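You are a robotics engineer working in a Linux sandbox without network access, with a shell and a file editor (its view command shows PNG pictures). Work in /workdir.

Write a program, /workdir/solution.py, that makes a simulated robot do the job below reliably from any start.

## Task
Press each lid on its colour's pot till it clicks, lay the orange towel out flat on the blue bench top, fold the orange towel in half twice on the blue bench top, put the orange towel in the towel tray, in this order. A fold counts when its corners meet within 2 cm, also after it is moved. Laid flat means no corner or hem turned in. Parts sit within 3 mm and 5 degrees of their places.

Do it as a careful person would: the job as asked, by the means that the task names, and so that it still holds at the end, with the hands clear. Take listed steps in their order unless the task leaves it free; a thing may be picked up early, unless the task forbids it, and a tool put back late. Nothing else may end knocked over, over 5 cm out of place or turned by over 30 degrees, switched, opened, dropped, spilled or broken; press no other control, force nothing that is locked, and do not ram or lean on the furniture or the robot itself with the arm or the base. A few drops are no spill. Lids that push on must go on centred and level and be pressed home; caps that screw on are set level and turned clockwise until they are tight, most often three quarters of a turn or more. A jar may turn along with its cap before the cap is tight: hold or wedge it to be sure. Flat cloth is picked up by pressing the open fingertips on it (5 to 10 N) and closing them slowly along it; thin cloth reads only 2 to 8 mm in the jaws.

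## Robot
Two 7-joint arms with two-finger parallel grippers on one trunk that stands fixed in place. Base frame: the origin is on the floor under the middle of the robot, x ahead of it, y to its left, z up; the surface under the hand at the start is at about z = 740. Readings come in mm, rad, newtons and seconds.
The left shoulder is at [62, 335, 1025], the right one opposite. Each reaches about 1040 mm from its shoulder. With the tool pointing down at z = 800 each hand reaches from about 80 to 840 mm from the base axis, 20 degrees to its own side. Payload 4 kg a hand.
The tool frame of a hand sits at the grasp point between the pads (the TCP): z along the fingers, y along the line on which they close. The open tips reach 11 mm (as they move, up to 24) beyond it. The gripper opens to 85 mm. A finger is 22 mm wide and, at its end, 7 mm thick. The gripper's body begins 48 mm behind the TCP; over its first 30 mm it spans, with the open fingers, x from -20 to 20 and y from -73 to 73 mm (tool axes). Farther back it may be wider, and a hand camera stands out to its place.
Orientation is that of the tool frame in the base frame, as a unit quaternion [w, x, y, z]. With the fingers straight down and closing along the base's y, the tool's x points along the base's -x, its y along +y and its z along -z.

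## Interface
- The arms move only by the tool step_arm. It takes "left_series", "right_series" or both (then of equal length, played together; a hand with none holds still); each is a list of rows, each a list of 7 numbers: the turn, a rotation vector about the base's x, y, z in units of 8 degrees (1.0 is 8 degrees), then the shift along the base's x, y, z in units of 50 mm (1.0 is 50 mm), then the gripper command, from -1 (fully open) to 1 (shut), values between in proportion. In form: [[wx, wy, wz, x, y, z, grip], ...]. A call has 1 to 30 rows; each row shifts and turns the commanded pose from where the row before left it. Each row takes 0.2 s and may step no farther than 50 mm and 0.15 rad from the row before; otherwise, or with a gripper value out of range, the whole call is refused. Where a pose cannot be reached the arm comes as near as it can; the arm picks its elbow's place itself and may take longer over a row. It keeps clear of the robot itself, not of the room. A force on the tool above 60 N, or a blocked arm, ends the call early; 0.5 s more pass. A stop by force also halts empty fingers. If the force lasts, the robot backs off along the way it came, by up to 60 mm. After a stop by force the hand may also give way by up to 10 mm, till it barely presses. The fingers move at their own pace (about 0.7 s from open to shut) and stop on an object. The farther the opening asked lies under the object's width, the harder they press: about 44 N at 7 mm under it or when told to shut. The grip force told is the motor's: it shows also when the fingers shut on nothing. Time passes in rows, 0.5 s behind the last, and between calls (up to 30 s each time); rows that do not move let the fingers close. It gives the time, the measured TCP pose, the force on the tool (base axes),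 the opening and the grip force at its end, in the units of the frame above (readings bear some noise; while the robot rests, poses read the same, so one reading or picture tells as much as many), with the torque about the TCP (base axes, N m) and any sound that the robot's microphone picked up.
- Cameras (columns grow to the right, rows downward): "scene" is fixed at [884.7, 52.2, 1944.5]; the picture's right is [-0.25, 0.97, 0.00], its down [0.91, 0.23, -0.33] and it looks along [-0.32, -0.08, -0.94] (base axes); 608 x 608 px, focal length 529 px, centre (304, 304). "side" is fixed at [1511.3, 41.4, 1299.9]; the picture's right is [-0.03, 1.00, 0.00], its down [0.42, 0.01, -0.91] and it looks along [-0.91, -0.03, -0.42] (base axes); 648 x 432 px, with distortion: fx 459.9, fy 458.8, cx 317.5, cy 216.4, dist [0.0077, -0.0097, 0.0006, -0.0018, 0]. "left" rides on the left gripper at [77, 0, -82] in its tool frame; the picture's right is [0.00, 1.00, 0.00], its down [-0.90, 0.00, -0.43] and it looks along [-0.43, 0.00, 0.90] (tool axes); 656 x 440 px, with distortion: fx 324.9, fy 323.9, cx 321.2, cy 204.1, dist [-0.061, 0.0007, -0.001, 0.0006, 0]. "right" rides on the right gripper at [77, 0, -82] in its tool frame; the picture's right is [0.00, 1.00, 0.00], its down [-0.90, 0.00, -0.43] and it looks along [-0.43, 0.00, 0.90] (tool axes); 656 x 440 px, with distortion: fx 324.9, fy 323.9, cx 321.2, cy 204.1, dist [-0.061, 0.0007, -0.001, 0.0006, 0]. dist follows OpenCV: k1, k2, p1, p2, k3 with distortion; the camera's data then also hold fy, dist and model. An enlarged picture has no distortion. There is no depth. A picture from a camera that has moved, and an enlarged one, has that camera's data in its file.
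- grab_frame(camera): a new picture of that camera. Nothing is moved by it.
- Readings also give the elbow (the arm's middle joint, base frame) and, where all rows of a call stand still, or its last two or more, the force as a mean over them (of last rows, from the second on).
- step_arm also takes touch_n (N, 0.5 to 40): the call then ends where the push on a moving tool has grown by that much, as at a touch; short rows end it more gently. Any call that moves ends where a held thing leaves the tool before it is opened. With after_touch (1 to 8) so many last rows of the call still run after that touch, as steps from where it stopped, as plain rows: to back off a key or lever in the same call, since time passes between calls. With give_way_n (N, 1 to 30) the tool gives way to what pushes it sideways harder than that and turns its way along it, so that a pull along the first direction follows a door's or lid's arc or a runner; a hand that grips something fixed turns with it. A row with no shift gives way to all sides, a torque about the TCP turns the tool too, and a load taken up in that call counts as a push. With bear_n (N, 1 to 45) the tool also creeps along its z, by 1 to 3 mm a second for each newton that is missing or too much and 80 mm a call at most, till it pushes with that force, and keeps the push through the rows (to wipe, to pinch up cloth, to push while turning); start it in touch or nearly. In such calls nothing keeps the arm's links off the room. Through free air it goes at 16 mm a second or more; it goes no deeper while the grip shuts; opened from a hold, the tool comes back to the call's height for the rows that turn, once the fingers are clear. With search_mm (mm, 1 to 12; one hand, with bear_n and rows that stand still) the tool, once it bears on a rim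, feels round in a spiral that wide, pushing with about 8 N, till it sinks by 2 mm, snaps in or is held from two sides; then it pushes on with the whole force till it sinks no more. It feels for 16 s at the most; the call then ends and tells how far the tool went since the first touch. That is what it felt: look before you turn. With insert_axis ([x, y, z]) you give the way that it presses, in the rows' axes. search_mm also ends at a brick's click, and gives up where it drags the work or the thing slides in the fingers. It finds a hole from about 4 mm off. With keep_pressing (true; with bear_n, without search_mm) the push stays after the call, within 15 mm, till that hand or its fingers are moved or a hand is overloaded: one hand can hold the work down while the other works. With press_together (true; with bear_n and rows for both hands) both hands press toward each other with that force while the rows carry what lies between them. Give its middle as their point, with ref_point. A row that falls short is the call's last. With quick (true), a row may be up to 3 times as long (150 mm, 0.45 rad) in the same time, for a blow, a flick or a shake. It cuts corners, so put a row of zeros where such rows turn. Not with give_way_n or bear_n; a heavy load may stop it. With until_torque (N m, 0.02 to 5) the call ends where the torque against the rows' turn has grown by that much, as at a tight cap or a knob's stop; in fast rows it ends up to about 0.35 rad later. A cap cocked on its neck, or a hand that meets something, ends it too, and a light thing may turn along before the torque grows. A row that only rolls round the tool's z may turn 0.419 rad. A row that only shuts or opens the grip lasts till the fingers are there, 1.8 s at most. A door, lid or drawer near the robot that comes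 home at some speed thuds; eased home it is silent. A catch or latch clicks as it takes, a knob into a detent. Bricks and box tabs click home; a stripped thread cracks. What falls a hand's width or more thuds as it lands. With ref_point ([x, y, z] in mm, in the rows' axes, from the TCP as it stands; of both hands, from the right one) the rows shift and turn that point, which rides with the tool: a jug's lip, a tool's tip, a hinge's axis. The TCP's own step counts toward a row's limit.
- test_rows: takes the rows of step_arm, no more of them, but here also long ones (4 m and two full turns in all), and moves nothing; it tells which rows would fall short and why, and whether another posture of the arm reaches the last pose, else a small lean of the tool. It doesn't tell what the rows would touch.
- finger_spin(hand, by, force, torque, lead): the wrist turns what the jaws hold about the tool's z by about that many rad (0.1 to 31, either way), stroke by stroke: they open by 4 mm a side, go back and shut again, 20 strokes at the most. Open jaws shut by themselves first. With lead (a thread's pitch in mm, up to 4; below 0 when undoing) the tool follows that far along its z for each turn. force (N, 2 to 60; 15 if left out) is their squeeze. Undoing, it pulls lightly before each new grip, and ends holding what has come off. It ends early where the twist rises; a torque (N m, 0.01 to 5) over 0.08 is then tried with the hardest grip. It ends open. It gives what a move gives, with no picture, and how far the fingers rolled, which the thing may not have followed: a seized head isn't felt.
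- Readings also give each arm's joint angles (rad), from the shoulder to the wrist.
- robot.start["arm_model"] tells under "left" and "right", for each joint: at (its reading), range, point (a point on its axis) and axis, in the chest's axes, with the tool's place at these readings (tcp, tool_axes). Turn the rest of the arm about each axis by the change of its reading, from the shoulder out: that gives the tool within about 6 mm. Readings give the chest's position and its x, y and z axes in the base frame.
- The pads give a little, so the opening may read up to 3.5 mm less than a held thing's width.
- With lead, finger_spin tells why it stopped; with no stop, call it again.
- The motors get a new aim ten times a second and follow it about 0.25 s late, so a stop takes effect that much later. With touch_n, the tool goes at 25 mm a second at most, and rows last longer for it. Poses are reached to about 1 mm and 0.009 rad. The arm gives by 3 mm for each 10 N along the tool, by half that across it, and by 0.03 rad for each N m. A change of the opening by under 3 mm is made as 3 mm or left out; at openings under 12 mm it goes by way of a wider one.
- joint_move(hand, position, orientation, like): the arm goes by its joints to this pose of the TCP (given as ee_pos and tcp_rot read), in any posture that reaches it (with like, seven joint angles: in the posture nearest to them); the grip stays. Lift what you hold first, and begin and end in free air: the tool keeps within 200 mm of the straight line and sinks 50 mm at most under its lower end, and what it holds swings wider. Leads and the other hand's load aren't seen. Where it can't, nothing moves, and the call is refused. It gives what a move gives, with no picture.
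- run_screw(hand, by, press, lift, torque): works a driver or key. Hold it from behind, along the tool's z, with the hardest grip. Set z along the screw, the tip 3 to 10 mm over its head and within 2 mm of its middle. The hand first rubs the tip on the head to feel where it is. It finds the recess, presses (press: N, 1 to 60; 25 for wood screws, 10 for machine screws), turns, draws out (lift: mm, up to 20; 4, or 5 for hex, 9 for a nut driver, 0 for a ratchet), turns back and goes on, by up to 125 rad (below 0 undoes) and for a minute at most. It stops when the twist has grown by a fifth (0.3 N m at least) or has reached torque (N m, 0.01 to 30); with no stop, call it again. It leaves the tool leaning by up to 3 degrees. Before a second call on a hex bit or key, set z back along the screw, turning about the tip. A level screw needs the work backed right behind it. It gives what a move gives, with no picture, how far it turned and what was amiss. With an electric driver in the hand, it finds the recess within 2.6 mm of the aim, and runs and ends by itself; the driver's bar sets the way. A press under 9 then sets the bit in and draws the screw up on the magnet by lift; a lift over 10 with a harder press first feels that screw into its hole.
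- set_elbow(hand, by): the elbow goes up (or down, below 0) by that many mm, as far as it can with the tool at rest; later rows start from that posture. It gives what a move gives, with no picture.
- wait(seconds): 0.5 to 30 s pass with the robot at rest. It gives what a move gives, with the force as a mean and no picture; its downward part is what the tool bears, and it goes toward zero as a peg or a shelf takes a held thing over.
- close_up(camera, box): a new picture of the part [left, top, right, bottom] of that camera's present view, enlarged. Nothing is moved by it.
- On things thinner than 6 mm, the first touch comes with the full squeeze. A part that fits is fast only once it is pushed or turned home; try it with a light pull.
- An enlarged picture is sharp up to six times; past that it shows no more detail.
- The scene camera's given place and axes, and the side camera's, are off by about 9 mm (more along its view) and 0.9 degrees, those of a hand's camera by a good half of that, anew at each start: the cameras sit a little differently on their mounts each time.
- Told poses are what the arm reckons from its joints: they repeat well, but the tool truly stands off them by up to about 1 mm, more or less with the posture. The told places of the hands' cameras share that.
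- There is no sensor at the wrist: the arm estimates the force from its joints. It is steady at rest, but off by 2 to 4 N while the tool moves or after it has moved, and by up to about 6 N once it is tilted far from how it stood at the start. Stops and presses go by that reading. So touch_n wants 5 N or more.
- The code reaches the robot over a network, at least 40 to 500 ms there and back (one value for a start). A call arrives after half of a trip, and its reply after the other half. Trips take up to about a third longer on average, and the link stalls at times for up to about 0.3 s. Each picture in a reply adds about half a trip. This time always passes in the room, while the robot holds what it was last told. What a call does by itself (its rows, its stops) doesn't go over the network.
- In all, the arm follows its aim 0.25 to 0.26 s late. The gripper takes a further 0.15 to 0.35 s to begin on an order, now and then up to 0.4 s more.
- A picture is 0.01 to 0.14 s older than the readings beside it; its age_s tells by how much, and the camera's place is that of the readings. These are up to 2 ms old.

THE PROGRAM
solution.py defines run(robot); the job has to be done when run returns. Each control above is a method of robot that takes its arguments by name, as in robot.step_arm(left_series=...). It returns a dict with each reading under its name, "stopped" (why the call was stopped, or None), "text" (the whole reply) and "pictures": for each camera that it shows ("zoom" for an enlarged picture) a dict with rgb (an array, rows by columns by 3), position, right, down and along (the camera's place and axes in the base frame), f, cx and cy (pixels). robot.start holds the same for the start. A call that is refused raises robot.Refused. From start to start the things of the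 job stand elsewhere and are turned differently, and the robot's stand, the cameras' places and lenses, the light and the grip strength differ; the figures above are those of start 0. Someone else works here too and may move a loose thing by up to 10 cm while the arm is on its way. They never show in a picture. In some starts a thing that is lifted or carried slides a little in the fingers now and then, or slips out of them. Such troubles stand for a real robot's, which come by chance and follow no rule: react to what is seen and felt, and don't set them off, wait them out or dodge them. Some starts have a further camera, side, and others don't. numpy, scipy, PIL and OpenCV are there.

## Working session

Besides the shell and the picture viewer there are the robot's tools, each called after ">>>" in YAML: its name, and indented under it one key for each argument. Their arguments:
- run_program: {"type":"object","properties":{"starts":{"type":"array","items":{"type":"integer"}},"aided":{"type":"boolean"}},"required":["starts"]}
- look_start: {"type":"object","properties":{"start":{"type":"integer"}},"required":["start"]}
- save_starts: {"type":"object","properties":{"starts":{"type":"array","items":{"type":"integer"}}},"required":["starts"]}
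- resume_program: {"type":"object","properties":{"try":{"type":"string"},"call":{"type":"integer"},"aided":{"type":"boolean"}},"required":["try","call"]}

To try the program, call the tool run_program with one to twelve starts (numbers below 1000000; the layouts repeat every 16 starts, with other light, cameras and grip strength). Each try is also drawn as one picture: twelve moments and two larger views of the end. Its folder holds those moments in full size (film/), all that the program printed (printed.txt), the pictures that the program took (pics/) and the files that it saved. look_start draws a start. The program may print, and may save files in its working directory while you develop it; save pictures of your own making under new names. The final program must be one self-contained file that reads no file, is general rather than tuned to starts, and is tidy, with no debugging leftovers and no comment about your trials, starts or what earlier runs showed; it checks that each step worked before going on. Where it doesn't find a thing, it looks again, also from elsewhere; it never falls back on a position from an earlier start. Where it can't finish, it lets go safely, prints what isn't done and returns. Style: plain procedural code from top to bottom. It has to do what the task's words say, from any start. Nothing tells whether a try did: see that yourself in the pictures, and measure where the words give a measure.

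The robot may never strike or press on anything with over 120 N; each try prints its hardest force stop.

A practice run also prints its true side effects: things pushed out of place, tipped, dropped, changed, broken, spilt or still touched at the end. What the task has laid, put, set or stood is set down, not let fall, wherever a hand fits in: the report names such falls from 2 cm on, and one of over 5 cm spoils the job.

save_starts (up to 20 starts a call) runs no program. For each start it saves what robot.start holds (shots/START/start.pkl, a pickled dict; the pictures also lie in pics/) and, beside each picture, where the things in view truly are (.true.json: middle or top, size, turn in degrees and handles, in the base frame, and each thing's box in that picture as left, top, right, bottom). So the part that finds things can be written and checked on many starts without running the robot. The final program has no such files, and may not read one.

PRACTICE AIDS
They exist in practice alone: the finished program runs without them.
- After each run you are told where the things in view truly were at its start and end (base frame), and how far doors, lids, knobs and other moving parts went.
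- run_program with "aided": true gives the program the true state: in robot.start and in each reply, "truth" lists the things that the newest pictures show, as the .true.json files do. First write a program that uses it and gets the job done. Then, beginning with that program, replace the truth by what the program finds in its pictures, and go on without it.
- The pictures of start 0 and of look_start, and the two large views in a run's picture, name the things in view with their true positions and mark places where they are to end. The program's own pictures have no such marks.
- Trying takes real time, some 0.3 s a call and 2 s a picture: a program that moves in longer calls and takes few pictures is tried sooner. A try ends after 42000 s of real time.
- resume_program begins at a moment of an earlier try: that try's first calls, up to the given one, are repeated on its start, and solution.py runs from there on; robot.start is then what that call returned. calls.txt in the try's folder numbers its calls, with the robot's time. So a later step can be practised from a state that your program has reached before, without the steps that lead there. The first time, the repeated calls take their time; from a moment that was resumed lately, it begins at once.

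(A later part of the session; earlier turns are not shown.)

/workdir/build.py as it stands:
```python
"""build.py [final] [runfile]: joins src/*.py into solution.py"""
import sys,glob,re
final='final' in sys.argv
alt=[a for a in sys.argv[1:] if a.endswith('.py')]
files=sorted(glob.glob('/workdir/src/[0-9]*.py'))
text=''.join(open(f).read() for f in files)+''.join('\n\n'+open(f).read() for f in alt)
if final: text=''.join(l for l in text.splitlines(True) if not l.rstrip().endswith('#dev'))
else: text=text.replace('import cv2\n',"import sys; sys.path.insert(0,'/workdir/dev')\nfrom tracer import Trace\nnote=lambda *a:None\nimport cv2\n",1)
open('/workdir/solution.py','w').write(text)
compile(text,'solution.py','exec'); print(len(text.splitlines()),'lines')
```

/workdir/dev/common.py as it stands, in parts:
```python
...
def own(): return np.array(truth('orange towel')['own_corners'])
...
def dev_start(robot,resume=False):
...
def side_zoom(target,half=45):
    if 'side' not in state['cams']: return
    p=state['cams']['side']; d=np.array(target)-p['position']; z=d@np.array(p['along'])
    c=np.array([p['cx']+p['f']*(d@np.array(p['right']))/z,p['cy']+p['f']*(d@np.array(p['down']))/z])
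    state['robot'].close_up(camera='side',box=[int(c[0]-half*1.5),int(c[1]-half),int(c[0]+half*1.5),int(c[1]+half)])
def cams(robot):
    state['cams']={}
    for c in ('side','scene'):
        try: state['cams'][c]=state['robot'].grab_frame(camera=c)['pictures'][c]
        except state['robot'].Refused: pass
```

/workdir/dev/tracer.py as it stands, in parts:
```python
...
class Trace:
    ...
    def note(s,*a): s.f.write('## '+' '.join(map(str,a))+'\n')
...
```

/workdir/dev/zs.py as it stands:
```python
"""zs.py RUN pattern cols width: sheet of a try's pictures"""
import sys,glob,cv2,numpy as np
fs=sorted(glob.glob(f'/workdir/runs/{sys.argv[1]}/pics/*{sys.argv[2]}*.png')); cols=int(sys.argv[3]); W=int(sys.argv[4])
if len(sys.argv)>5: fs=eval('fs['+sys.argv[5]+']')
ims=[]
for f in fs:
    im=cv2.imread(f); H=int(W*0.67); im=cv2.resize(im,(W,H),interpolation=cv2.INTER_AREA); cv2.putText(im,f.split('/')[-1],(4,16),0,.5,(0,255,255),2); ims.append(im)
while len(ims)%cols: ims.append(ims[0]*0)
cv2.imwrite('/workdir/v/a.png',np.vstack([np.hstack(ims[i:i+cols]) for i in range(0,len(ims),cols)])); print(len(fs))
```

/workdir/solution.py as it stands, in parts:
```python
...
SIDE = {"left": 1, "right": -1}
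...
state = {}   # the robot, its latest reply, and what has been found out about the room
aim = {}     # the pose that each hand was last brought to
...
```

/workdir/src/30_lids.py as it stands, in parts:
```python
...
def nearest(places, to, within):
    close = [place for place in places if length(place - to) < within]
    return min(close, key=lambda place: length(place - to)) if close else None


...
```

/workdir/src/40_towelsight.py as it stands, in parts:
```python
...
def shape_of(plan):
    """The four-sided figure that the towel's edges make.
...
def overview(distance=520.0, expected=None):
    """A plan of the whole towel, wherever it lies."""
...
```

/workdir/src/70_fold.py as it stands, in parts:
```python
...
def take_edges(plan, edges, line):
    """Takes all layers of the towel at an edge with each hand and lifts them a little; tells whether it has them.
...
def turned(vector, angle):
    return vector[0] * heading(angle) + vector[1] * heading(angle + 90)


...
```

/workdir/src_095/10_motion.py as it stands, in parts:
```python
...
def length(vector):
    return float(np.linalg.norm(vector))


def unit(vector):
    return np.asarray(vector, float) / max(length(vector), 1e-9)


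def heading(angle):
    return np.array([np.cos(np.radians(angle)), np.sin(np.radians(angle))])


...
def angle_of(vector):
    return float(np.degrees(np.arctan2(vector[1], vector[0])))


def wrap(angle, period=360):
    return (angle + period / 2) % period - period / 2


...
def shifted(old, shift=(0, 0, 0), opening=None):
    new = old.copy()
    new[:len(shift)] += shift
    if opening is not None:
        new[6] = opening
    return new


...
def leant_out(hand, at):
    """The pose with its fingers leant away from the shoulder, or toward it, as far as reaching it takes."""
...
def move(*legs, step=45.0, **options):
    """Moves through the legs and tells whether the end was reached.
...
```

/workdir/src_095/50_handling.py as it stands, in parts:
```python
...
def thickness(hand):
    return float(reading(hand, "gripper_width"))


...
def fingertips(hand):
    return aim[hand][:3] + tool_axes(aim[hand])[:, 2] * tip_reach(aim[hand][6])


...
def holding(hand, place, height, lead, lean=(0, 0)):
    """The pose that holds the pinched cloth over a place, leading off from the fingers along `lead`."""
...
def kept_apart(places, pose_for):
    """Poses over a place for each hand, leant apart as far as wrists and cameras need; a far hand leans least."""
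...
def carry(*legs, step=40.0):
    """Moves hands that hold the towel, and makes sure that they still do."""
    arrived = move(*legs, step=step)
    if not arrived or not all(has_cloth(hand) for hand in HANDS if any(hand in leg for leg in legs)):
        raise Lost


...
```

```bash
cd /workdir && cat dev/fold2stat.py; python3 dev/fold2stat.py '097_*' 2>&1 | cut -c1-220; ls tries 2>/dev/null | tail -5; ls
```

```text
"""per second fold: where the held pair's corners are (top T, bottom B) from the right fingertips, and the final stack"""
import sys,glob,re,numpy as np
def calls(run):
    out=[]; tw=None; P={}
    for l in open(run+'/trace.txt'):
        if re.match(r'\d+ ',l): out.append(dict(n=int(l.split()[0]),head=l.split()[2],notes=[],tw=tw,P=dict(P)))
        elif l.startswith('     towel'): tw=np.array(eval(l[11:l.index('open')]),float)-[0,0,740]; out[-1]['tw']=tw
        elif l.startswith(('     l ','     r ')):
            P[l[5]]=(np.array(eval(l[7:l.index(']')+1]))-[0,0,740],float(re.search(r'w=([\d.]+)',l)[1])); out[-1]['P']=dict(P)
        elif l.startswith('## ') and out: out[-1]['notes'].append(l[3:].strip())
    return out
f=lambda v:'('+' '.join(f'{x:3.0f}' for x in v)+')'
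if __name__=='__main__':
  for run in sorted(glob.glob('/workdir/runs/'+sys.argv[1])):
    C=calls(run); top=None
    for i,c in enumerate(C):
        if any(n=='STAGE flat' for n in c['notes']): top=set(np.argsort(c['tw'][:,0])[:2])
        if any(n=='STAGE fold1' for n in c['notes']):
            o=c['tw']; R=set(np.argsort(o[:,1])[:2]); T=(R&top).pop(); B=(R-top).pop(); t=(top-R).pop(); b=({0,1,2,3}-R-top).pop()
            line=f"{run[-3:]}@{c['n']} B-T {f(o[B]-o[T])} b-t {f(o[b]-o[t])}"; done=False
            for d in C[i+1:]:
                N=' '.join(d['notes']); o=d['tw']
                if 'LOST' in N: break
                if 'REPORT eased' in N or 'REPORT hanging' in N: p,w=d['P']['r']; line+=f"\n   {d['n']} {'eased' if 'eased' in N else 'hang '} w {w} T {f(o[T]-p)} B {f(o[B]-p)}"+(f" b-t {f(o[b]-o[t])}" if 'hang' in N else '')
                if 'REPORT station' in N: p,w=d['P']['r']; last=f"\n   {d['n']} down  w {w} T {f(o[T]-p)} B {f(o[B]-p)} b {f(o[b]-p)} t {f(o[t]-p)}"
                if 'STAGE fold2' in N: line+=last+f"\n   {d['n']} end         T {f(o[T]-p)} B {f(o[B]-p)} b {f(o[b]-p)} t {f(o[t]-p)} MOST {max(np.linalg.norm(u-v) for u in o for v in o):.0f}"; done=True; break
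            if done: print(line)
133@244 B-T (  5   1  -2) b-t (  5   1  -1)
   256 eased w 4.6 T (-14   0 -21) B ( -9   1 -25)
   262 hang  w 4.6 T ( -4  -2 -24) B (  4  -3 -26) b-t ( -7 -10   2)
   272 down  w 4.6 T ( -9  -2 -23) B ( -2  -2 -27) b ( -8 -32 -29) t (-11 -22 -34)
   280 end         T (-11 -27 -30) B ( -7 -29 -31) b ( -8 -34 -34) t (-11 -24 -34) MOST 10
134@404 B-T (  4   3  -3) b-t ( -5  14 -10)
   416 eased w 3.2 T (-13   0 -16) B ( -9   1 -26)
   422 hang  w 3.2 T ( -6  -1 -19) B (  1  -2 -26) b-t (-10 -66 -26)
   432 down  w 3.2 T ( -9  -2 -18) B ( -3  -2 -27) b ( -9 -44 -34) t ( -5  -1 -34)
   440 end         T ( -9 -32 -31) B (  5 -24 -29) b ( -8 -49 -34) t ( -3  -7 -34) MOST 42
135@267 B-T (  4  -2  -5) b-t (  3  -3  -1)
   279 eased w 4.0 T (-13   1 -16) B ( -5   3 -22)
   285 hang  w 4.0 T ( -5  -0 -20) B (  5  -2 -22) b-t ( -1 -18  -3)
   295 down  w 4.0 T (-10  -1 -19) B ( -1  -1 -23) b ( -8 -44 -32) t (-14 -36 -32)
   303 end         T (-12 -35 -27) B ( -5 -34 -30) b ( -2 -52 -31) t ( -8 -43 -32) MOST 20
136@252 B-T (  6  -1  -3) b-t (  4  -2  -2)
   263 eased w 4.9 T (-13   1 -20) B ( -6   1 -26)
   269 hang  w 4.9 T ( -2  -2 -24) B (  6  -4 -26) b-t ( -1  -2   2)
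   279 down  w 4.9 T ( -8  -2 -22) B ( -0  -2 -26) b ( -8 -37 -33) t (-12 -32 -34)
   287 end         T (-12 -30 -30) B ( -6 -31 -31) b ( -8 -40 -34) t (-10 -35 -34) MOST 12
136@459 B-T (  9  -3  -1) b-t (  5   0   0)
   470 eased w 3.2 T ( -4  -2   7) B ( -3   1 -23)
   476 hang  w 3.2 T ( -3   0   5) B (  7  -4 -23) b-t ( -3   2  -5)
   486 down  w 3.2 T ( -2   0   6) B (  1  -1 -24) b ( -1 -40 -34) t ( -8 -27 -28)
   494 end         T ( 10 -35  -6) B ( 12 -27 -28) b ( 16 -49 -34) t (  8 -36 -30) MOST 32
137@249 B-T (  4  -1  -1) b-t (  1   1  -1)
   261 eased w 3.2 T (-10   1 -19) B ( -7   1 -21)
   267 hang  w 3.2 T (  1  -2 -22) B (  4  -2 -22) b-t (  7  -4  -2)
   277 down  w 3.2 T ( -6  -0 -20) B ( -3  -0 -22) b (-11 -30 -27) t (-15 -20 -34)
   285 end         T ( -5 -32 -29) B ( -2 -28 -29) b (-11 -32 -29) t (-15 -20 -34) MOST 16
138@307 B-T (  3  -2  -1) b-t (  1  -2  -1)
   321 eased w 6.0 T ( -9  -0 -20) B ( -6  -0 -25)
   336 eased w 8.3 T (-10  -1 -21) B (-10  -0 -23)
   342 hang  w 8.8 T ( -4  -4 -23) B (192 -121 -240) b-t (100   2 -31)
   352 down  w 8.8 T ( -6  -5 -22) B (242 -52 -15) b (115 -44 -34) t (-12 -39 -32)
   363 end         T ( 18 -31 -32) B (262 -52 -16) b (123 -46 -34) t ( -4 -41 -32) MOST 267
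139@405 B-T ( -3 -12 -18) b-t (  4  -3  -1)
   417 eased w 3.2 T ( -6  -0   5) B ( -4   1 -15)
   423 hang  w 3.2 T ( -3   1   3) B (  3  -1 -15) b-t (  4 -46   2)
   433 down  w 3.2 T ( -4   1   5) B ( -1  -1 -15) b ( -4 -35 -30) t ( -9 -24 -33)
   441 end         T ( -4 -28  -9) B (  0 -17 -26) b ( -3 -39 -32) t ( -8 -28 -33) MOST 26
140@238 B-T (  5  -2  -1) b-t (  0  -2  -1)
   249 eased w 8.4 T ( -9  -3 -13) B ( -4   0 -27)
   264 eased w 3.5 T (-11   1 -14) B ( -8   2 -23)
   270 hang  w 3.5 T ( -2  -1 -16) B (  4  -3 -24) b-t ( -3  -4  -7)
   280 down  w 3.5 T ( -6  -1 -14) B ( -3  -2 -25) b ( -5 -35 -33) t (-14 -17 -34)
   288 end         T ( -9 -34 -29) B (  4 -36 -32) b ( 18 -54 -33) t (  4 -36 -34) MOST 34
140@390 B-T (  3  -1  -1) b-t (  2  -2  -2)
   401 eased w 4.9 T (-12   1 -18) B ( -4   2 -23)
   407 hang  w 4.3 T ( -2  -2 -21) B (  6  -2 -21) b-t (  3 -24 -10)
   417 down  w 4.3 T ( -9  -1 -20) B ( -1   0 -22) b ( -9 -37 -34) t (-20  -5 -34)
   425 end         T ( -3 -41 -26) B (  3 -36 -32) b ( -7 -45 -34) t (-19 -12 -34) MOST 35
141@251 B-T (  5  19   0) b-t ( 18  19   0)
   402 eased w 3.7 T (-11   1 -16) B (-10   2 -24)
   408 hang  w 3.7 T ( -2  -2 -19) B (  2  -4 -26) b-t ( -5 -12 -20)
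   418 down  w 3.7 T ( -3  -2 -19) B ( -0  -2 -26) b (  1 -44 -20) t (-18  -6 -30)
   426 end         T ( -0 -36 -29) B (  4 -26 -31) b ( -3 -48 -29) t (-19  -4 -28) MOST 47
141@391 B-T (  0   8   0) b-t ( 18  12   1)
   402 eased w 3.7 T (-11   1 -16) B (-10   2 -24)
   408 hang  w 3.7 T ( -2  -2 -19) B (  2  -4 -26) b-t ( -5 -12 -20)
   418 down  w 3.7 T ( -3  -2 -19) B ( -0  -2 -26) b (  1 -44 -20) t (-18  -6 -30)
   426 end         T ( -0 -36 -29) B (  4 -26 -31) b ( -3 -48 -29) t (-19  -4 -28) MOST 47
142@246 B-T ( 34 -20   4) b-t (  7 -21  -4)
   373 eased w 4.9 T ( -8 253 -54) B (-12 254 -50)
   379 hang  w 4.5 T (-14 -21 -275) B (-23 -15 -272) b-t ( -7   1   3)
   389 down  w 4.5 T (  2 -44 -31) B (-12 -27 -34) b ( -7  -1 -20) t ( -1  -1 -26)
   397 end         T ( 27 -58 -32) B (  6 -41 -34) b ( -2 -30 -28) t (  8 -25 -32) MOST 41
142@361 B-T (  6   0  -2) b-t (  4   0  -4)
   373 eased w 4.9 T (-12   1 -19) B ( -7   3 -25)
   379 hang  w 4.5 T ( -2  -2 -22) B (  5  -3 -25) b-t (  9  -6  -3)
   389 down  w 4.5 T ( -7  -1 -20) B ( -1  -1 -26) b (  2 -44 -31) t (-12 -27 -34)
   397 end         T ( -2 -30 -28) B (  8 -25 -32) b ( 27 -58 -32) t (  6 -41 -34) MOST 41
143@292 B-T (  5  -4  -3) b-t (  1  -5  -1)
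   303 eased w 11.5 T ( -7  -4  -6) B (-11 -27 -55)
   318 eased w 3.6 T (-15   1 -11) B (-10   2 -22)
   324 hang  w 3.6 T ( -7   0 -16) B (  1  -2 -24) b-t (  9 -21  -9)
   334 down  w 3.6 T (-10  -1 -14) B ( -4  -1 -24) b ( -5 -44 -34) t (-27  -9 -35)
   342 end         T ( -0 -34 -29) B (  3 -32 -33) b (  4 -46 -35) t (-19 -12 -35) MOST 41
build.py
dev
pics
runs
shots
solution.py
src
src_028
src_037
src_038
src_052
src_056
src_064
src_067
src_079
src_080
src_095
src_old1
start0
v
```

```bash
cd /workdir && cat dev/common.py dev/two.sh dev/expB.py; ls dev; cat src/20_seeing.py src/35_bench.py
```

```text
def truth(name):
    for t in state['reply'].get('truth',[]):
        if t['name']==name: return t
def own(): return np.array(truth('orange towel')['own_corners'])
def dev_zone():
    import os,json,glob
    n=int(os.getcwd().split('start')[-1]); state['n']=n; T={}
    for f in sorted(glob.glob(f'/workdir/shots/{n%16}/pics/*.true.json')):
        d=json.load(open(f)); T.update({t['name']:t for t in (d if isinstance(d,list) else d['things'])})
    b=T['blue bench top']['top']; t=T['tray']; a=np.radians(t['yaw'])
    edge=t['top'][1]-120*abs(np.sin(a))-150*abs(np.cos(a))
    state['near']=b[0]-359; state['middle']=(edge+b[1]-270)/2; state['T']=T; state['rack']=(np.array([state['near']+199,b[1]-300]),heading(0),np.array([152,30]))
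    state['tray']=(np.array(t['top'][:2]),heading(wrap(t['yaw']+90,180)),np.array([150,120])); state['twist']={h:180 for h in HANDS}; state['deadline']=1e9
def dev_start(robot,resume=False):
    import pickle
    robot = Trace(robot); globals()['note'] = robot.note
    if resume:
        state.update(robot=robot,reply=robot.start,told='')
        for h in HANDS:
            aim[h]=pose((0,0),0,bearing(h,reading(h,'ee_pos'))+180,0 if thickness(h)<12 else thickness(h)); adopt_measured_pose(h)
    else: take_over(robot)
    dev_zone(); M=pickle.load(open('/workdir/dev/mounts.pkl','rb'))
    if state['n'] in M: mount.update(M[state['n']])
    elif not resume: survey()
def rel(tag,mid=None,line=None):
    if mid is None: mid,_,line=held_line()
    o=own(); a=heading(line); note('REL',tag,[(round((p[:2]-mid)@a),round((p[:2]-mid)@left_of(a)),round(p[2]-740)) for p in o],'most',round(max(length(p-q) for p in o for q in o)),'flat',round(max(length((p-q)[:2]) for p in o for q in o)),'top',truth('orange towel')['top_z'],[(thickness(h),float(reading(h,'grasp_force')),float(reading(h,'ft_force')[2])) for h in HANDS])
def pics():
    for h in HANDS: state['robot'].grab_frame(camera=h)
    side_view()
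def slant_pose(hand,target,distance,extra,turn=0):
    out=bearing(hand,target)+turn; at=pose((0,0),0,out+180,OPEN,(23+extra)*heading(out))
    at[:3]=target-tool_axes(at)@(CAMERA_PLACE+distance*SIGHT_LINE); return at
def zoom(hand,target,half=55):
    v=snap(hand); c=to_pixels(v,target)[0]; c=np.clip(c,[half*1.5,half],[655-half*1.5,439-half])
    state['robot'].close_up(camera=hand,box=[int(c[0]-half*1.5),int(c[1]-half),int(c[0]+half*1.5),int(c[1]+half)])
def moved(tag,o0):
    note('MOVED',tag,np.round(own()-o0).astype(int).tolist(),'top',truth('orange towel')['top_z'],[(thickness(h),float(reading(h,'grasp_force'))) for h in HANDS],np.round(fingertips('right'),1))
def side_zoom(target,half=45):
    if 'side' not in state['cams']: return
    p=state['cams']['side']; d=np.array(target)-p['position']; z=d@np.array(p['along'])
    c=np.array([p['cx']+p['f']*(d@np.array(p['right']))/z,p['cy']+p['f']*(d@np.array(p['down']))/z])
    state['robot'].close_up(camera='side',box=[int(c[0]-half*1.5),int(c[1]-half),int(c[0]+half*1.5),int(c[1]+half)])
def cams(robot):
    state['cams']={}
    for c in ('side','scene'):
        try: state['cams'][c]=state['robot'].grab_frame(camera=c)['pictures'][c]
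        except state['robot'].Refused: pass
#!/bin/bash
# two.sh RUN...: logs and a sheet of the zooms of these runs
cd /workdir; date; rm -f v/p_*.png
for r in "$@"; do d=$(basename runs/${r}_start*); echo $d; grep "## " runs/$d/trace.txt | cut -c1-215; tail -3 runs/$d/printed.txt; python3 dev/zs.py $d zoom ${COLS:-5} ${WID:-384} && cp v/a.png v/p_$r.png; done
python3 -c "
import cv2,glob,numpy as np
cv2.imwrite('/workdir/v/a.png',np.vstack([cv2.imread(f) for f in sorted(glob.glob('/workdir/v/p_*.png'))]))"
TOWEL_TIME = 750
def report(tag):
    for t in state['reply'].get('truth', []):
        if t['name'] == 'orange towel':
            o = np.array(t['own_corners']); d = lambda i, j: round(length(o[i] - o[j]))
            note('REPORT', tag, 'hems', d(0, 1), d(3, 2), 'sides', d(0, 3), d(1, 2), 'diag', d(0, 2), d(1, 3), 'top', t['top_z'], 'open', t['lies_open'], np.round(o - [0, 0, 740]).astype(int).tolist())
    if tag in ('eased','hanging','station'): side_view()
70_twohandB.txt
__pycache__
brief.py
calib.pkl
calib.py
calib2.py
common.py
crop.py
dry.py
dry2.py
ed.py
exp1.py
exp10.py
exp11.py
exp12.py
exp13.py
exp14.py
exp15.py
exp16.py
exp17.py
exp18.py
exp19.py
exp2.py
exp20.py
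exp21.py
exp22.py
exp23.py
exp24.py
exp25.py
exp26.py
exp27.py
exp28.py
exp29.py
exp3.py
exp30.py
exp31.py
exp32.py
exp33.py
exp34.py
exp35.py
exp36.py
exp37.py
exp38.py
exp39.py
exp4.py
exp5.py
exp6.py
exp7.py
exp8.py
exp9.py
expA.py
expB.py
fold2stat.py
grips.py
latch.py
layouts.py
laystat.py
lg.py
lib.py
lidstat.py
mounts.pkl
ov.py
pinches.py
pk.py
prof.py
pstat.py
reach.py
reach2.py
scenetest.py
shapetest.py
sheet.py
shots.py
show.py
story.py
stripes.pkl
stripestat.py
tracer.py
traytest.py
tri.py
tri2.py
two.sh
viz.py
who.py
zoom.py
zs.py


# ---------------------------------------------------------------- seeing

def view_pose(hand, target, distance, turn=0.0):
    """The pose whose camera looks at a point from that distance, as steeply as the arm's reach lets it."""
    outward = bearing(hand, target)
    for extra in range(0, 60, 3):
        lean = 23 * heading(outward + turn) + extra * heading(outward)
        at = pose((0, 0), 0, outward + 180 + turn, OPEN, lean)
        at[:3] = target - tool_axes(at) @ (CAMERA_PLACE + distance * SIGHT_LINE)
        if within_reach(hand, at):
            break
    return at


def view_from(camera, shift=(0, 0, 0), turn=(0, 0, 0)):
    """A new picture, with the camera's told place and axes put right by a shift and a turn."""
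    picture = state["robot"].grab_frame(camera=camera)["pictures"][camera]
    told_axes = np.column_stack([picture["right"], picture["down"], picture["along"]])
    smooth = cv2.GaussianBlur(picture["rgb"], (0, 0), 0.8).astype(np.float32) / 255
    return {
        "rgb": smooth, "hsv": cv2.cvtColor(smooth, cv2.COLOR_RGB2HSV),
        "place": np.array(picture["position"]) + shift, "axes": Rotation.from_rotvec(turn).as_matrix() @ told_axes,
        "lens": np.array([[picture["f"], 0, picture["cx"]],
                          [0, picture.get("fy", picture["f"]), picture["cy"]], [0, 0, 1]], float),
        "distortion": np.array(picture.get("dist", np.zeros(5)), float)}


def snap(hand):
    move({hand: aim[hand]})
    tool = measured_axes(hand)
    return dict(view_from(hand, tool @ mount[hand][:3], tool @ mount[hand][3:]), tool=tool)


def look(hand, place, z, distance, turn=0.0):
    travel(hand, view_pose(hand, np.array([place[0], place[1], z]), distance, turn))
    return snap(hand)


def on_level(view, pixels, z):
    """Where the rays through these pixels meet the level z."""
    flat = cv2.undistortPoints(np.reshape(pixels, (-1, 1, 2)).astype(float), view["lens"], view["distortion"])
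    rays = np.column_stack([flat[:, 0], np.ones(len(flat))]) @ view["axes"].T
    return view["place"][:2] + rays[:, :2] * (z - view["place"][2]) / np.minimum(rays[:, 2:], -0.05)


def to_pixels(view, points):
    local = (np.reshape(points, (-1, 3)) - view["place"]) @ view["axes"]
    flat = local[:, :2] / np.maximum(local[:, 2:], 1.0)
    square = np.minimum((flat ** 2).sum(1, keepdims=True), 3.0)
    k1, k2, p1, p2, k3 = view["distortion"]
    bent = flat * (1 + square * (k1 + square * (k2 + square * k3)) + 2 * flat @ [[p2], [p1]]) + square * [p2, p1]
    return bent * np.diag(view["lens"])[:2] + view["lens"][:2, 2]


def sample(view, image, points):
    """The values of an image of this view at some points of the room."""
    columns, rows = np.round(to_pixels(view, points)).astype(int).T
    return image[rows.clip(0, image.shape[0] - 1), columns.clip(0, image.shape[1] - 1)]


def outlines(mask, least_area):
    found = cv2.findContours(mask.astype(np.uint8), cv2.RETR_EXTERNAL, cv2.CHAIN_APPROX_NONE)[0]
    return [outline[:, 0] for outline in found if cv2.contourArea(outline) > least_area]


def tinted(hsv, hue, spread, least_saturation):
    return (np.abs(wrap(hsv[..., 0] - hue)) < spread) & (hsv[..., 1] > least_saturation) & (hsv[..., 2] > 0.1)


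def fit_circle(points):
    """Centre, radius and scatter of the circle through some points."""
    middle = points.mean(0)
    offsets = points - middle
    terms = np.column_stack([2 * offsets, np.ones(len(points))])
    centre = middle + np.linalg.lstsq(terms, (offsets ** 2).sum(1), rcond=None)[0][:2]
    radii = np.linalg.norm(points - centre, axis=1)
    return centre, radii.mean(), radii.std()


# ---------------------------------------------------------------- the free strip of bench

TRAY_RIM, TRAY_HALF = BENCH + 35, np.array([150.0, 120.0])
RACK_HALF = np.array([152.0, 30.0])
PLAN_ORIGIN, PLAN_SHAPE = np.array([150, -650]), (900, 1400)


def disc_kernel(radius):
    return cv2.getStructuringElement(cv2.MORPH_ELLIPSE, (2 * radius + 1, 2 * radius + 1))


def look_down(hand, place, distance):
    """A view from straight above a place, its long side along x and the fingers out of the way."""
    park(OTHER[hand])
    target = place + [0, SIDE[hand] * distance / 10]
    return look(hand, target, BENCH, distance, -SIDE[hand] * 90 - bearing(hand, target))


def redrawn(view, z):
    """The level z of a view as seen from above at 1 mm a cell, rows along x and columns along y."""
    rows, columns = (size // 5 for size in PLAN_SHAPE)
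    cells = np.stack(np.mgrid[:rows, :columns], -1) * 5 + 2 + PLAN_ORIGIN
    pixels = to_pixels(view, np.dstack([cells, np.full((rows, columns), z)])).reshape(rows, columns, 2)
    return cv2.remap(view["rgb"], cv2.resize(pixels.astype(np.float32), PLAN_SHAPE[::-1]), None, cv2.INTER_LINEAR)


def largest_outline(mask, least_area):
    """The places round the largest patch of a redrawn view."""
    return max(outlines(mask, least_area), key=cv2.contourArea, default=np.zeros((0, 2)))[:, ::-1] + 1.0 * PLAN_ORIGIN


def box_round(points):
    """Centre, long axis (pointing ahead) and sizes of the smallest rectangle round some points."""
    centre, sizes, angle = cv2.minAreaRect(points.astype(np.float32))
    return np.array(centre), heading(wrap(angle + 90 * (sizes[0] < sizes[1]), 180)), np.sort(sizes)[::-1]


def tones(rgb):
    """How much bluer and how much lighter than the bench each cell is."""
    red, green, blue = np.moveaxis(np.log(rgb + 0.02), -1, 0)
    lit = rgb.max(-1) > 0.2
    bench = lit & (np.abs(blue - red - np.percentile((blue - red)[lit], 75)) < 0.08)
    return blue - red - np.median((blue - red)[bench]), green - np.median(green[bench])


def find_tray(spots):
    """Looks down on these spots till it has the white tray squarely below the camera."""
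    for distance in (520, 440):
        for spot in spots:
            for _ in range(3):
                blueness, lightness = tones(redrawn(look_down("left", spot, distance), TRAY_RIM))
                white = (np.abs(blueness + 0.39) < 0.31) & (lightness > np.maximum(-0.05, 0.2 + blueness))
                outline = largest_outline(cv2.morphologyEx(white.astype(np.uint8), cv2.MORPH_OPEN, disc_kernel(1)), 15000)
                if len(outline) == 0:
                    break
                centre, along, sizes = box_round(outline)
                note('tray', np.round(centre), round(angle_of(along)), np.round(sizes))  #dev
                if length(centre - spot) < 100 and np.abs(sizes - 2 * TRAY_HALF).max() < 14:
                    state["tray"] = (centre, along, TRAY_HALF)
                    return
                spot = centre
    raise Trouble("the tray was not found")


def find_near_edge():
    """Where the blue of the bench begins, coming from the robot."""
    for back in (60, 140, 0):
        spot = np.array([state["rack"][0][0] - back, state["middle"]])
        blueness, lightness = tones(redrawn(look_down("left", spot, 480), BENCH))
        column = int(spot[1] - PLAN_ORIGIN[1])
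        blue = ((np.abs(blueness) < 0.14) & (lightness > -0.5))[:, column - 150:column + 50].mean(1) > 0.6
        first = np.argmax(np.convolve(blue, np.ones(12), "valid") == 12)
        if 0 < first < state["rack"][0][0] - RACK_HALF[0] - PLAN_ORIGIN[0] + 10:
            return float(PLAN_ORIGIN[0] + first)
    raise Trouble("the bench's edge was not found")


def tray_spots():
    return [state["rack"][0] + offset for offset in ((70, 660), (70, 900), (300, 660), (70, 420), (300, 900))]


def find_free_strip():
    """Finds the strip between the pots' rack and the tray, and the bench's near edge."""
    pots = np.array(list(state["pots"].values()))
    state["rack"] = (pots.mean(0), np.linalg.svd(pots - pots.mean(0))[2][0], RACK_HALF)
    find_tray(tray_spots())
    bounds = [centre[1] + way * (half @ np.abs(along[::-1]))
              for (centre, along, half), way in ((state["rack"], 1), (state["tray"], -1))]
    state["middle"], state["half width"] = np.mean(bounds), np.ptp(bounds) / 2
    state["near"] = find_near_edge()
    note('strip', state['near'], np.round(bounds))  #dev


def strip_place(depth, aside=0.0):
    """A place on the free strip, that far in from the near edge."""
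    return np.array([state["near"] + depth, state["middle"] + aside])


def outside(box, place):
    """How far a place is outside the rack or the tray; below 0 inside."""
    centre, along, half_sizes = state[box]
    beyond = np.abs([(place - centre) @ along, (place - centre) @ left_of(along)]) - half_sizes
    return length(np.maximum(beyond, 0)) + min(beyond.max(), 0)


def room_at(place):
    """How far a place is from the rack, the tray's walls and the near edge."""
    return min(place[0] - state["near"] + 12, outside("rack", place), abs(outside("tray", place) + 3) - 3)
```

```bash
cd /workdir && cat > dev/exp40.py <<'EOF'
import os
f3=lambda v:'('+' '.join(f'{x:3.0f}' for x in v)+')'
def lg(tag):
    o=own()-[0,0,740]; T,B,t,b=state['ids']; h=state['main']; p=fingertips(h)-[0,0,740]
    note('LG',tag,'tip',f3(p),'T',f3(o[T]),'B',f3(o[B]),'b',f3(o[b]),'t',f3(o[t]),'most',round(max(length(p-q) for p in o for q in o)),thickness('right'),thickness('left'))
def report(tag): pass
def name_corners():
    o=own(); R=np.argsort(o[:,1])[:2]; L=np.argsort(o[:,1])[2:]
    T,B=R[np.argsort(o[R,0])]; t=[i for i in L if {i,T} in ({0,1},{2,3})][0]; b=[i for i in L if i!=t][0]
    state['ids']=(T,B,t,b)
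def zm(y=None):
    if 'side' in state['cams']: side_zoom([state['c'][0]+105,state['c'][1]+100,780],42)
ARC=((235,45),(200,82),(150,102),(100,88),(62,48),(41,12))
V={99:dict(holds={'left':100}),100:dict(holds={'right':22,'left':160}),101:dict(holds={'right':14},crease=True)}
def run(robot):
    dev_start(robot,True); state['half width']=240; cams(robot)
    v=V[int(os.path.basename(os.getcwd()).split('_')[0])]; name_corners(); H=v['holds']; state['main']=list(H)[0]; lg('start')
    plan=overview(430,own().mean(0)[:2]+[100,0]); shape=shape_of(plan)
    angle = wrap(angle_of(shape["along"]) + 90, 180); line, across = heading(angle), heading(angle + 90)
    goal,hem,crease=(nearest(shape["corners"], shape["centre"] + way * line + aside * across, 200) for way,aside in ((-100,-110),(-100,110),(100,110)))
    state['c']=goal
    edges={h:(hem+x*unit(crease-hem),-across,41,angle+180,2) for h,x in H.items()}
    if v.get('crease'): edges['left']=(crease-26*across,heading(angle+172),22,angle+82,2)
    note('edges',edges)
    try:
        if not take_edges(None,edges,line): note('no hold'); return
        lg('held'); zm()
        off={h:turned(fingertips(h)[:2]-hem,-angle)+[0,41] for h in edges}
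        def at(way,h,hands):
            places={k:goal+turned([off[k][0],way+(off[k][1] if k not in H else 0)],angle) for k in hands}
            return kept_apart(places,lambda k,lean:holding(k,places[k],h,-SIDE[k]*line,lean))
        hands=list(edges)
        for i,(way,h) in enumerate(ARC):
            carry(at(way,h,hands),step=16); lg(f'arc {i}')
            if i in (1,3,4,5): zm()
            if i==4 and v.get('crease'):
                move({'left':shifted(aim['left'],[0,0,0],35)}); move({'left':leant_out('left',shifted(aim['left'],[20,0,50]))}); hands=list(H); zm()
        out=-across
        a={h:aim[h].copy() for h in H}
        move(*[{h:shifted(a[h],[*(w/2*out),0],w) for h in H} for w in (10,20,30,45,60)]); lg('open'); zm()
        move(*[{h:shifted(a[h],[*((30+d)*out),z],60) for h in H} for d,z in ((0,-6),(20,-7),(45,-7))],step=8); lg('wiped'); zm()
        move({h:shifted(aim[h],[0,0,50]) for h in H}); lg('up'); zm()
        shape_of(overview(400,goal+[100,70])); zm()
    except Lost: note('LOST',__import__('traceback').format_exc().split('File')[-2:])
EOF
python3 build.py dev/common.py dev/exp40.py
```

```text
1764 lines
```

>>> resume_program:
  try: "097_start140"
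  call: 389
  aided: true

```text
start 140: the program ran to its end; ended at 927 s after 38 calls; force stops 0; side effects: none; picture: runs/099_start140/film.png
truly, at the start (base frame, mm): red pot lid middle [489.0, -456.0, 746.0], turned -20.0 degrees; yellow pot lid middle [777.0, -409.0, 746.0], turned 74.0 degrees; green pot lid middle [696.0, -499.0, 746.0], turned 34.0 degrees; purple pot lid middle [593.0, -612.0, 746.0], turned -123.0 degrees; orange towel middle [624.0, -56.0, 758.0], its own corners [[622.0, -83.0, 741.0], [691.0, -140.0, 758.0], [723.0, -34.0, 741.0], [560.0, 68.0, 741.0]], 24% lying open; blue bench top top [730.0, -50.0, 740.0], turned -90.0 degrees; tray top [666.0, 261.0, 744.0], turned -96.0 degrees; towel tray middle [666.0, 261.0, 757.0], turned -96.0 degrees
truly, at the end (base frame, mm): red pot lid middle [456.0, -350.0, 783.0], turned -6.0 degrees; yellow pot lid middle [532.0, -350.0, 783.0], turned 78.0 degrees; green pot lid middle [608.0, -350.0, 783.0], turned 49.0 degrees; purple pot lid middle [684.0, -350.0, 783.0], turned -96.0 degrees; orange towel middle [506.0, -119.0, 746.0], its own corners [[405.0, -187.0, 742.0], [404.0, -203.0, 742.0], [407.0, -183.0, 747.0], [408.0, -189.0, 741.0]], 26% lying open; blue bench top top [730.0, -50.0, 740.0], turned -90.0 degrees; tray top [666.0, 261.0, 744.0], turned -96.0 degrees
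```

>>> resume_program:
  try: "097_start140"
  call: 389
  aided: true

```text
start 140: the program ran to its end; ended at 878 s after 11 calls; force stops 0; side effects: none; picture: runs/100_start140/film.png
truly, at the start (base frame, mm): red pot lid middle [489.0, -456.0, 746.0], turned -20.0 degrees; yellow pot lid middle [777.0, -409.0, 746.0], turned 74.0 degrees; green pot lid middle [696.0, -499.0, 746.0], turned 34.0 degrees; purple pot lid middle [593.0, -612.0, 746.0], turned -123.0 degrees; orange towel middle [624.0, -56.0, 758.0], its own corners [[622.0, -83.0, 741.0], [691.0, -140.0, 758.0], [723.0, -34.0, 741.0], [560.0, 68.0, 741.0]], 24% lying open; blue bench top top [730.0, -50.0, 740.0], turned -90.0 degrees; tray top [666.0, 261.0, 744.0], turned -96.0 degrees; towel tray middle [666.0, 261.0, 757.0], turned -96.0 degrees
truly, at the end (base frame, mm): red pot lid middle [456.0, -350.0, 783.0], turned -6.0 degrees; yellow pot lid middle [532.0, -350.0, 783.0], turned 78.0 degrees; green pot lid middle [608.0, -350.0, 783.0], turned 49.0 degrees; purple pot lid middle [684.0, -350.0, 783.0], turned -96.0 degrees; orange towel middle [509.0, -40.0, 742.0], its own corners [[404.0, -188.0, 742.0], [405.0, 106.0, 744.0], [407.0, 104.0, 742.0], [407.0, -189.0, 741.0]], 51% lying open; blue bench top top [730.0, -50.0, 740.0], turned -90.0 degrees; tray top [666.0, 261.0, 744.0], turned -96.0 degrees; towel tray middle [666.0, 261.0, 757.0], turned -96.0 degrees
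```

>>> resume_program:
  try: "097_start140"
  call: 389
  aided: true

```text
start 140: the program ran to its end; ended at 879 s after 11 calls; force stops 0; side effects: none; picture: runs/101_start140/film.png
truly, at the start (base frame, mm): red pot lid middle [489.0, -456.0, 746.0], turned -20.0 degrees; yellow pot lid middle [777.0, -409.0, 746.0], turned 74.0 degrees; green pot lid middle [696.0, -499.0, 746.0], turned 34.0 degrees; purple pot lid middle [593.0, -612.0, 746.0], turned -123.0 degrees; orange towel middle [624.0, -56.0, 758.0], its own corners [[622.0, -83.0, 741.0], [691.0, -140.0, 758.0], [723.0, -34.0, 741.0], [560.0, 68.0, 741.0]], 24% lying open; blue bench top top [730.0, -50.0, 740.0], turned -90.0 degrees; tray top [666.0, 261.0, 744.0], turned -96.0 degrees; towel tray middle [666.0, 261.0, 757.0], turned -96.0 degrees
truly, at the end (base frame, mm): red pot lid middle [456.0, -350.0, 783.0], turned -6.0 degrees; yellow pot lid middle [532.0, -350.0, 783.0], turned 78.0 degrees; green pot lid middle [608.0, -350.0, 783.0], turned 49.0 degrees; purple pot lid middle [684.0, -350.0, 783.0], turned -96.0 degrees; orange towel middle [509.0, -40.0, 742.0], its own corners [[404.0, -188.0, 742.0], [405.0, 106.0, 744.0], [407.0, 104.0, 742.0], [407.0, -189.0, 741.0]], 51% lying open; blue bench top top [730.0, -50.0, 740.0], turned -90.0 degrees; tray top [666.0, 261.0, 744.0], turned -96.0 degrees; towel tray middle [666.0, 261.0, 757.0], turned -96.0 degrees
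```

```bash
cd /workdir && bash dev/two.sh 099 100 101
```

```text
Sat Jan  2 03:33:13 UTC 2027
099_start140
## LG start tip (502  34 314) T (404 -188   2) B (407 -189   1) b (407 104   2) t (405 106   4) most 295 85.3 85.3
## shape [511. -43.] -90 [293.7 216.7] [1.9 2.1] [0.7 0.7 3.9 4.4] 1.3
## edges {'left': (array([502.75293185, 104.05769283]), array([ 0.00148425, -0.9999989 ]), 41, 180.08504113375994, 2)}
## slack [('left', 4.9, 14.8)]
## pinched left [503. 104.] w 3.2 g 23.8 lean 6 twist 0
## layers left 3.2 0.12
## LG held tip (502  64  32) T (404 -184   3) B (407 -185   1) b (434 104   1) t (442 105   4) most 292 85.3 3.2
## LG arc 0 tip (502  44  45) T (404 -184   3) B (407 -185   1) b (456  89   6) t (457  93  17) most 283 85.3 3.2
## LG arc 1 tip (500   9  83) T (404 -184   3) B (407 -185   1) b (475  62  49) t (473  66  60) most 266 85.3 3.2
## LG arc 2 tip (501 -41 101) T (404 -184   3) B (407 -185   1) b (487  13  69) t (487  16  78) most 230 85.3 3.2
## LG arc 3 tip (502 -91  89) T (404 -184   3) B (407 -185   1) b (477 -37  56) t (477 -32  65) most 180 85.3 3.2
## LG arc 4 tip (501 -129  48) T (404 -184   3) B (407 -185   1) b (467 -82  10) t (470 -76  17) most 127 85.3 3.2
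## LG arc 5 tip (501 -151  13) T (405 -186   3) B (408 -187   1) b (447 -89   7) t (450 -88   7) most 108 85.3 3.2
## LG open tip (501 -180  17) T (405 -186   3) B (408 -187   1) b (446 -92   7) t (453 -92  10) most 106 85.3 60.0
## LG wiped tip (501 -225  11) T (405 -187   2) B (408 -189   1) b (407 -183   7) t (404 -202   2) most 20 85.3 60.0
## LG up tip (501 -225  60) T (405 -187   2) B (408 -189   1) b (407 -183   7) t (404 -203   2) most 21 85.3 60.0
## shape [ 510. -118.] 4 [216.8 147.7] [14.6 40.6] [5.2 3.3 9.  2.5] 2.8
9
100_start140
## LG start tip (393 -555 247) T (404 -188   2) B (407 -189   1) b (407 104   2) t (405 106   4) most 295 85.3 85.3
## shape [511. -43.] -90 [293.7 216.7] [1.9 2.1] [0.7 0.7 3.9 4.4] 1.3
## edges {'right': (array([424.75350609, 103.75839292]), array([ 0.00148425, -0.9999989 ]), 41, 180.08504113375994, 2), 'left': (array([562.75249013, 104.28792354]), array([ 0.00148425, -0.9999989 ]), 41, 180.085041
## LOST [' "solution.py", line 1496, in take_edges\n    hover({hand: sweep_poses(hand, *edges[hand])[0] for hand in empty})\n    ~~~~~^^^^^^^^^^^^^^^^^^^^^^^^^^^^^^^^^^^^^^^^^^^^^^^^^^^^^^^^^^^^^^\n  ', ' "solution.
101_start140
## LG start tip (393 -555 247) T (404 -188   2) B (407 -189   1) b (407 104   2) t (405 106   4) most 295 85.3 85.3
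## shape [511. -43.] -90 [293.7 216.7] [1.9 2.1] [0.7 0.7 3.9 4.4] 1.3
## edges {'right': (array([416.75356499, 103.72769549]), array([ 0.00148425, -0.9999989 ]), 41, 180.08504113375994, 2), 'left': (array([618.44900382,  78.50152313]), array([-0.99047355,  0.13770315]), 22, 82.0850411
## LOST [' "solution.py", line 1496, in take_edges\n    hover({hand: sweep_poses(hand, *edges[hand])[0] for hand in empty})\n    ~~~~~^^^^^^^^^^^^^^^^^^^^^^^^^^^^^^^^^^^^^^^^^^^^^^^^^^^^^^^^^^^^^^\n  ', ' "solution.Traceback (most recent call last):
  File "/workdir/dev/zs.py", line 9, in <module>
    cv2.imwrite('/workdir/v/a.png',np.vstack([np.hstack(ims[i:i+cols]) for i in range(0,len(ims),cols)])); print(len(fs))
                                   ~~~~~~~~~^^^^^^^^^^^^^^^^^^^^^^^^^^^^^^^^^^^^^^^^^^^^^^^^^^^^^^^^^^^^
    return _nx.concatenate(arrs, 0, dtype=dtype, casting=casting)
           ~~~~~~~~~~~~~~~^^^^^^^^^^^^^^^^^^^^^^^^^^^^^^^^^^^^^^^
ValueError: need at least one array to concatenate
Traceback (most recent call last):
  File "/workdir/dev/zs.py", line 9, in <module>
    cv2.imwrite('/workdir/v/a.png',np.vstack([np.hstack(ims[i:i+cols]) for i in range(0,len(ims),cols)])); print(len(fs))
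                                   ~~~~~~~~~^^^^^^^^^^^^^^^^^^^^^^^^^^^^^^^^^^^^^^^^^^^^^^^^^^^^^^^^^^^^
ValueError: need at least one array to concatenate
```

View /workdir/v/a.png

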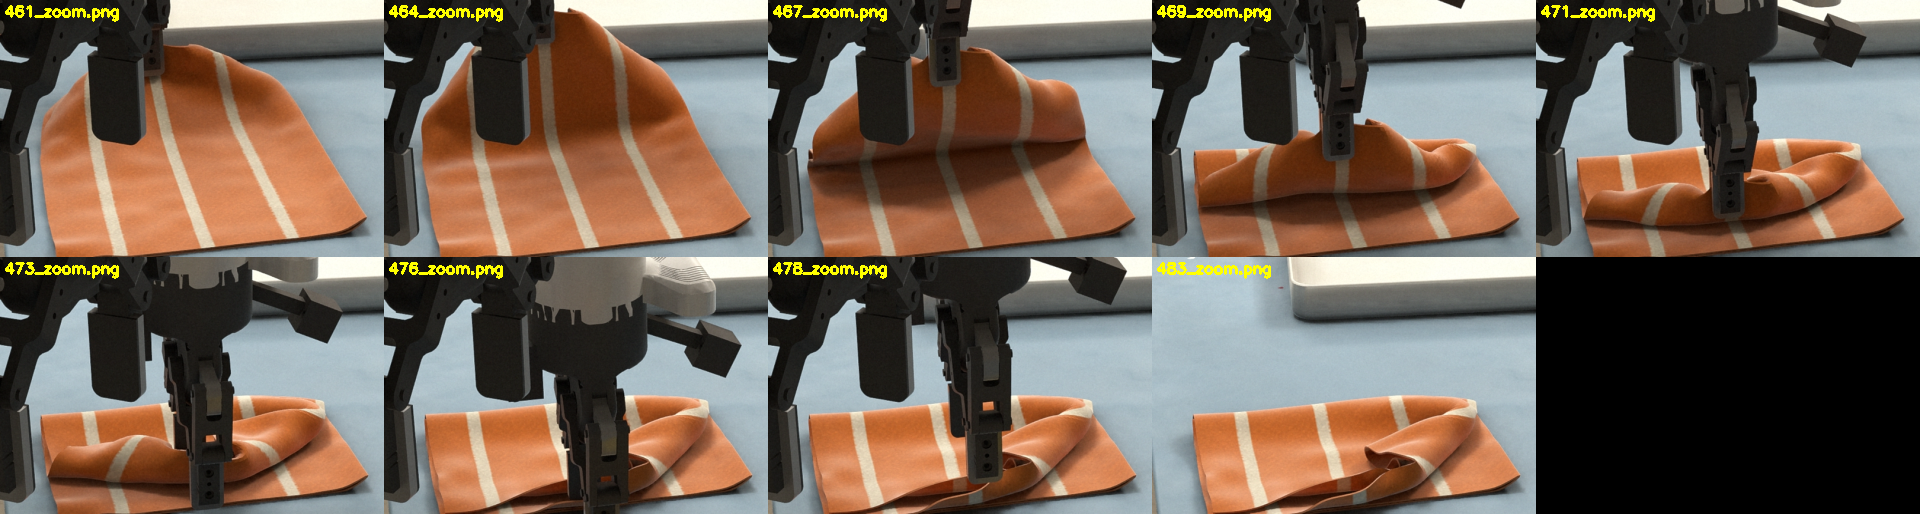

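```bash
cd /workdir && tail -22 runs/100_start140/trace.txt | cut -c1-330; echo; tail -22 runs/101_start140/trace.txt | cut -c1-330
```

```text
     towel [[404, -188, 742], [405, 106, 744], [407, 104, 742], [407, -189, 741]] open=0.51 top=752.0
4 step snap<look<look_down left_=1 t=867.0 real=3
     l [505.6, 40.2, 1065.2] F=[0.2, -2.4, 1.2] w=85.3 g=0.0 q=[0.0, 0.5, -0.5, 1.3, -0.1, 1.2, 1.1]
5 grab view_from<snap<look<look_down camer=left
## shape [511. -43.] -90 [293.7 216.7] [1.9 2.1] [0.7 0.7 3.9 4.4] 1.3
## edges {'right': (array([424.75350609, 103.75839292]), array([ 0.00148425, -0.9999989 ]), 41, 180.08504113375994, 2), 'left': (array([562.75249013, 104.28792354]), array([ 0.00148425, -0.9999989 ]), 41, 180.08504113375994, 2)}
6 step cross<travel right=16 t=872.1 real=7
     r [419.0, -1.4, 871.0] F=[-3.6, 0.7, -2.1] w=57.1 g=0.1 q=[0.7, 0.6, -0.1, 1.6, 0.1, 0.9, -0.9]
     !! right hand out of reach, approached as far as the arm can: row 13 (row 13: the arm would meet the other arm; short by 7.0 mm and 0.0 rad)
7 set_ raise_elbow<travel<hover hand=left by=200 t=873.9 real=8
     l [505.8, 40.3, 1065.2] F=[-0.7, 0.5, 1.7] w=85.3 g=0.0 q=[0.2, 0.4, -0.3, 1.3, -0.3, 1.2, 1.2]
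     !! left hand out of reach, approached as far as the arm can: row 1
8 set_ raise_elbow<travel<hover hand=right by=200 t=875.2 real=8
     r [418.9, -1.5, 870.8] F=[-3.5, 0.6, -2.0] w=57.1 g=0.1 q=[0.7, 0.6, -0.1, 1.6, 0.1, 0.9, -0.9]
     !! right hand out of reach, approached as far as the arm can: row 1
9 step cross<travel right=4 t=876.4 real=9
     r [418.8, 0.8, 869.6] F=[-2.7, 0.4, -1.7] w=57.1 g=0.0 q=[0.7, 0.6, -0.1, 1.6, 0.1, 0.9, -0.9]
     !! right hand out of reach, approached as far as the arm can: row 1 (row 1: the arm would meet the other arm; short by 29.0 mm and 0.035 rad)
10 step travel<hover right=2 t=877.8 real=10
     r [418.4, 0.8, 930.7] F=[-0.3, 2.4, -4.1] w=57.1 g=0.0 q=[0.7, 0.5, -0.1, 1.5, 0.1, 1.1, -0.9]
REFUSED joint_move it found no way there; nothing moved
## LOST [' "solution.py", line 1496, in take_edges\n    hover({hand: sweep_poses(hand, *edges[hand])[0] for hand in empty})\n    ~~~~~^^^^^^^^^^^^^^^^^^^^^^^^^^^^^^^^^^^^^^^^^^^^^^^^^^^^^^^^^^^^^^\n  ', ' "solution.py", line 978, in hover\n    raise Lost\n<run_path>.Lost\n']

     towel [[404, -188, 742], [405, 106, 744], [407, 104, 742], [407, -189, 741]] open=0.51 top=752.0
4 step snap<look<look_down left_=1 t=867.0 real=3
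     l [505.6, 40.2, 1065.2] F=[0.4, -2.3, 1.2] w=85.3 g=0.0 q=[0.0, 0.5, -0.5, 1.3, -0.1, 1.2, 1.1]
5 grab view_from<snap<look<look_down camer=left
## shape [511. -43.] -90 [293.7 216.7] [1.9 2.1] [0.7 0.7 3.9 4.4] 1.3
## edges {'right': (array([416.75356499, 103.72769549]), array([ 0.00148425, -0.9999989 ]), 41, 180.08504113375994, 2), 'left': (array([618.44900382,  78.50152313]), array([-0.99047355,  0.13770315]), 22, 82.08504113375993, 2)}
6 step cross<travel right=16 t=872.3 real=6
     r [412.2, 4.1, 869.0] F=[-3.5, 1.1, -1.9] w=57.1 g=0.1 q=[0.7, 0.6, -0.1, 1.6, 0.1, 0.9, -0.9]
     !! right hand out of reach, approached as far as the arm can: row 14 (row 14: the arm would meet the other arm; short by 44.0 mm and 0.035 rad)
7 set_ raise_elbow<travel<hover hand=left by=200 t=874.1 real=7
     l [505.5, 40.2, 1065.2] F=[-1.7, -1.4, 1.2] w=85.3 g=0.0 q=[0.2, 0.4, -0.2, 1.3, -0.3, 1.2, 1.2]
     !! left hand out of reach, approached as far as the arm can: row 1
8 set_ raise_elbow<travel<hover hand=right by=200 t=875.3 real=8
     r [412.3, 4.1, 869.1] F=[-3.6, 1.2, -1.8] w=57.1 g=0.1 q=[0.7, 0.6, -0.1, 1.6, 0.1, 0.9, -0.9]
     !! right hand out of reach, approached as far as the arm can: row 1
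9 step cross<travel right=4 t=876.5 real=9
     r [412.3, 4.1, 869.1] F=[-3.9, 1.2, -1.6] w=57.1 g=0.0 q=[0.7, 0.6, -0.1, 1.6, 0.1, 0.9, -0.9]
     !! right hand out of reach, approached as far as the arm can: row 1 (row 1: the arm would meet the other arm; short by 29.0 mm and 0.035 rad)
10 step travel<hover right=2 t=877.9 real=10
     r [410.2, 0.8, 917.9] F=[2.9, 2.4, -23.7] w=57.1 g=0.0 q=[0.7, 0.6, -0.1, 1.5, 0.0, 1.1, -0.9]
REFUSED joint_move it found no way there; nothing moved
## LOST [' "solution.py", line 1496, in take_edges\n    hover({hand: sweep_poses(hand, *edges[hand])[0] for hand in empty})\n    ~~~~~^^^^^^^^^^^^^^^^^^^^^^^^^^^^^^^^^^^^^^^^^^^^^^^^^^^^^^^^^^^^^^\n  ', ' "solution.py", line 978, in hover\n    raise Lost\n<run_path>.Lost\n']
```

```bash
cd /workdir && python3 - <<'EOF'
s=open('dev/exp40.py').read()
s=s.replace("V={99:dict(holds={'left':100}),100:dict(holds={'right':22,'left':160}),101:dict(holds={'right':14},crease=True)}","V={102:dict(holds={'right':22,'left':168}),103:dict(holds={'right':14},crease=True)}")
s=s.replace("    note('edges',edges)\n","    edges=dict(sorted(edges.items()))\n")
open('dev/exp40.py','w').write(s)
EOF
python3 build.py dev/common.py dev/exp40.py
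```

```text
1764 lines
```

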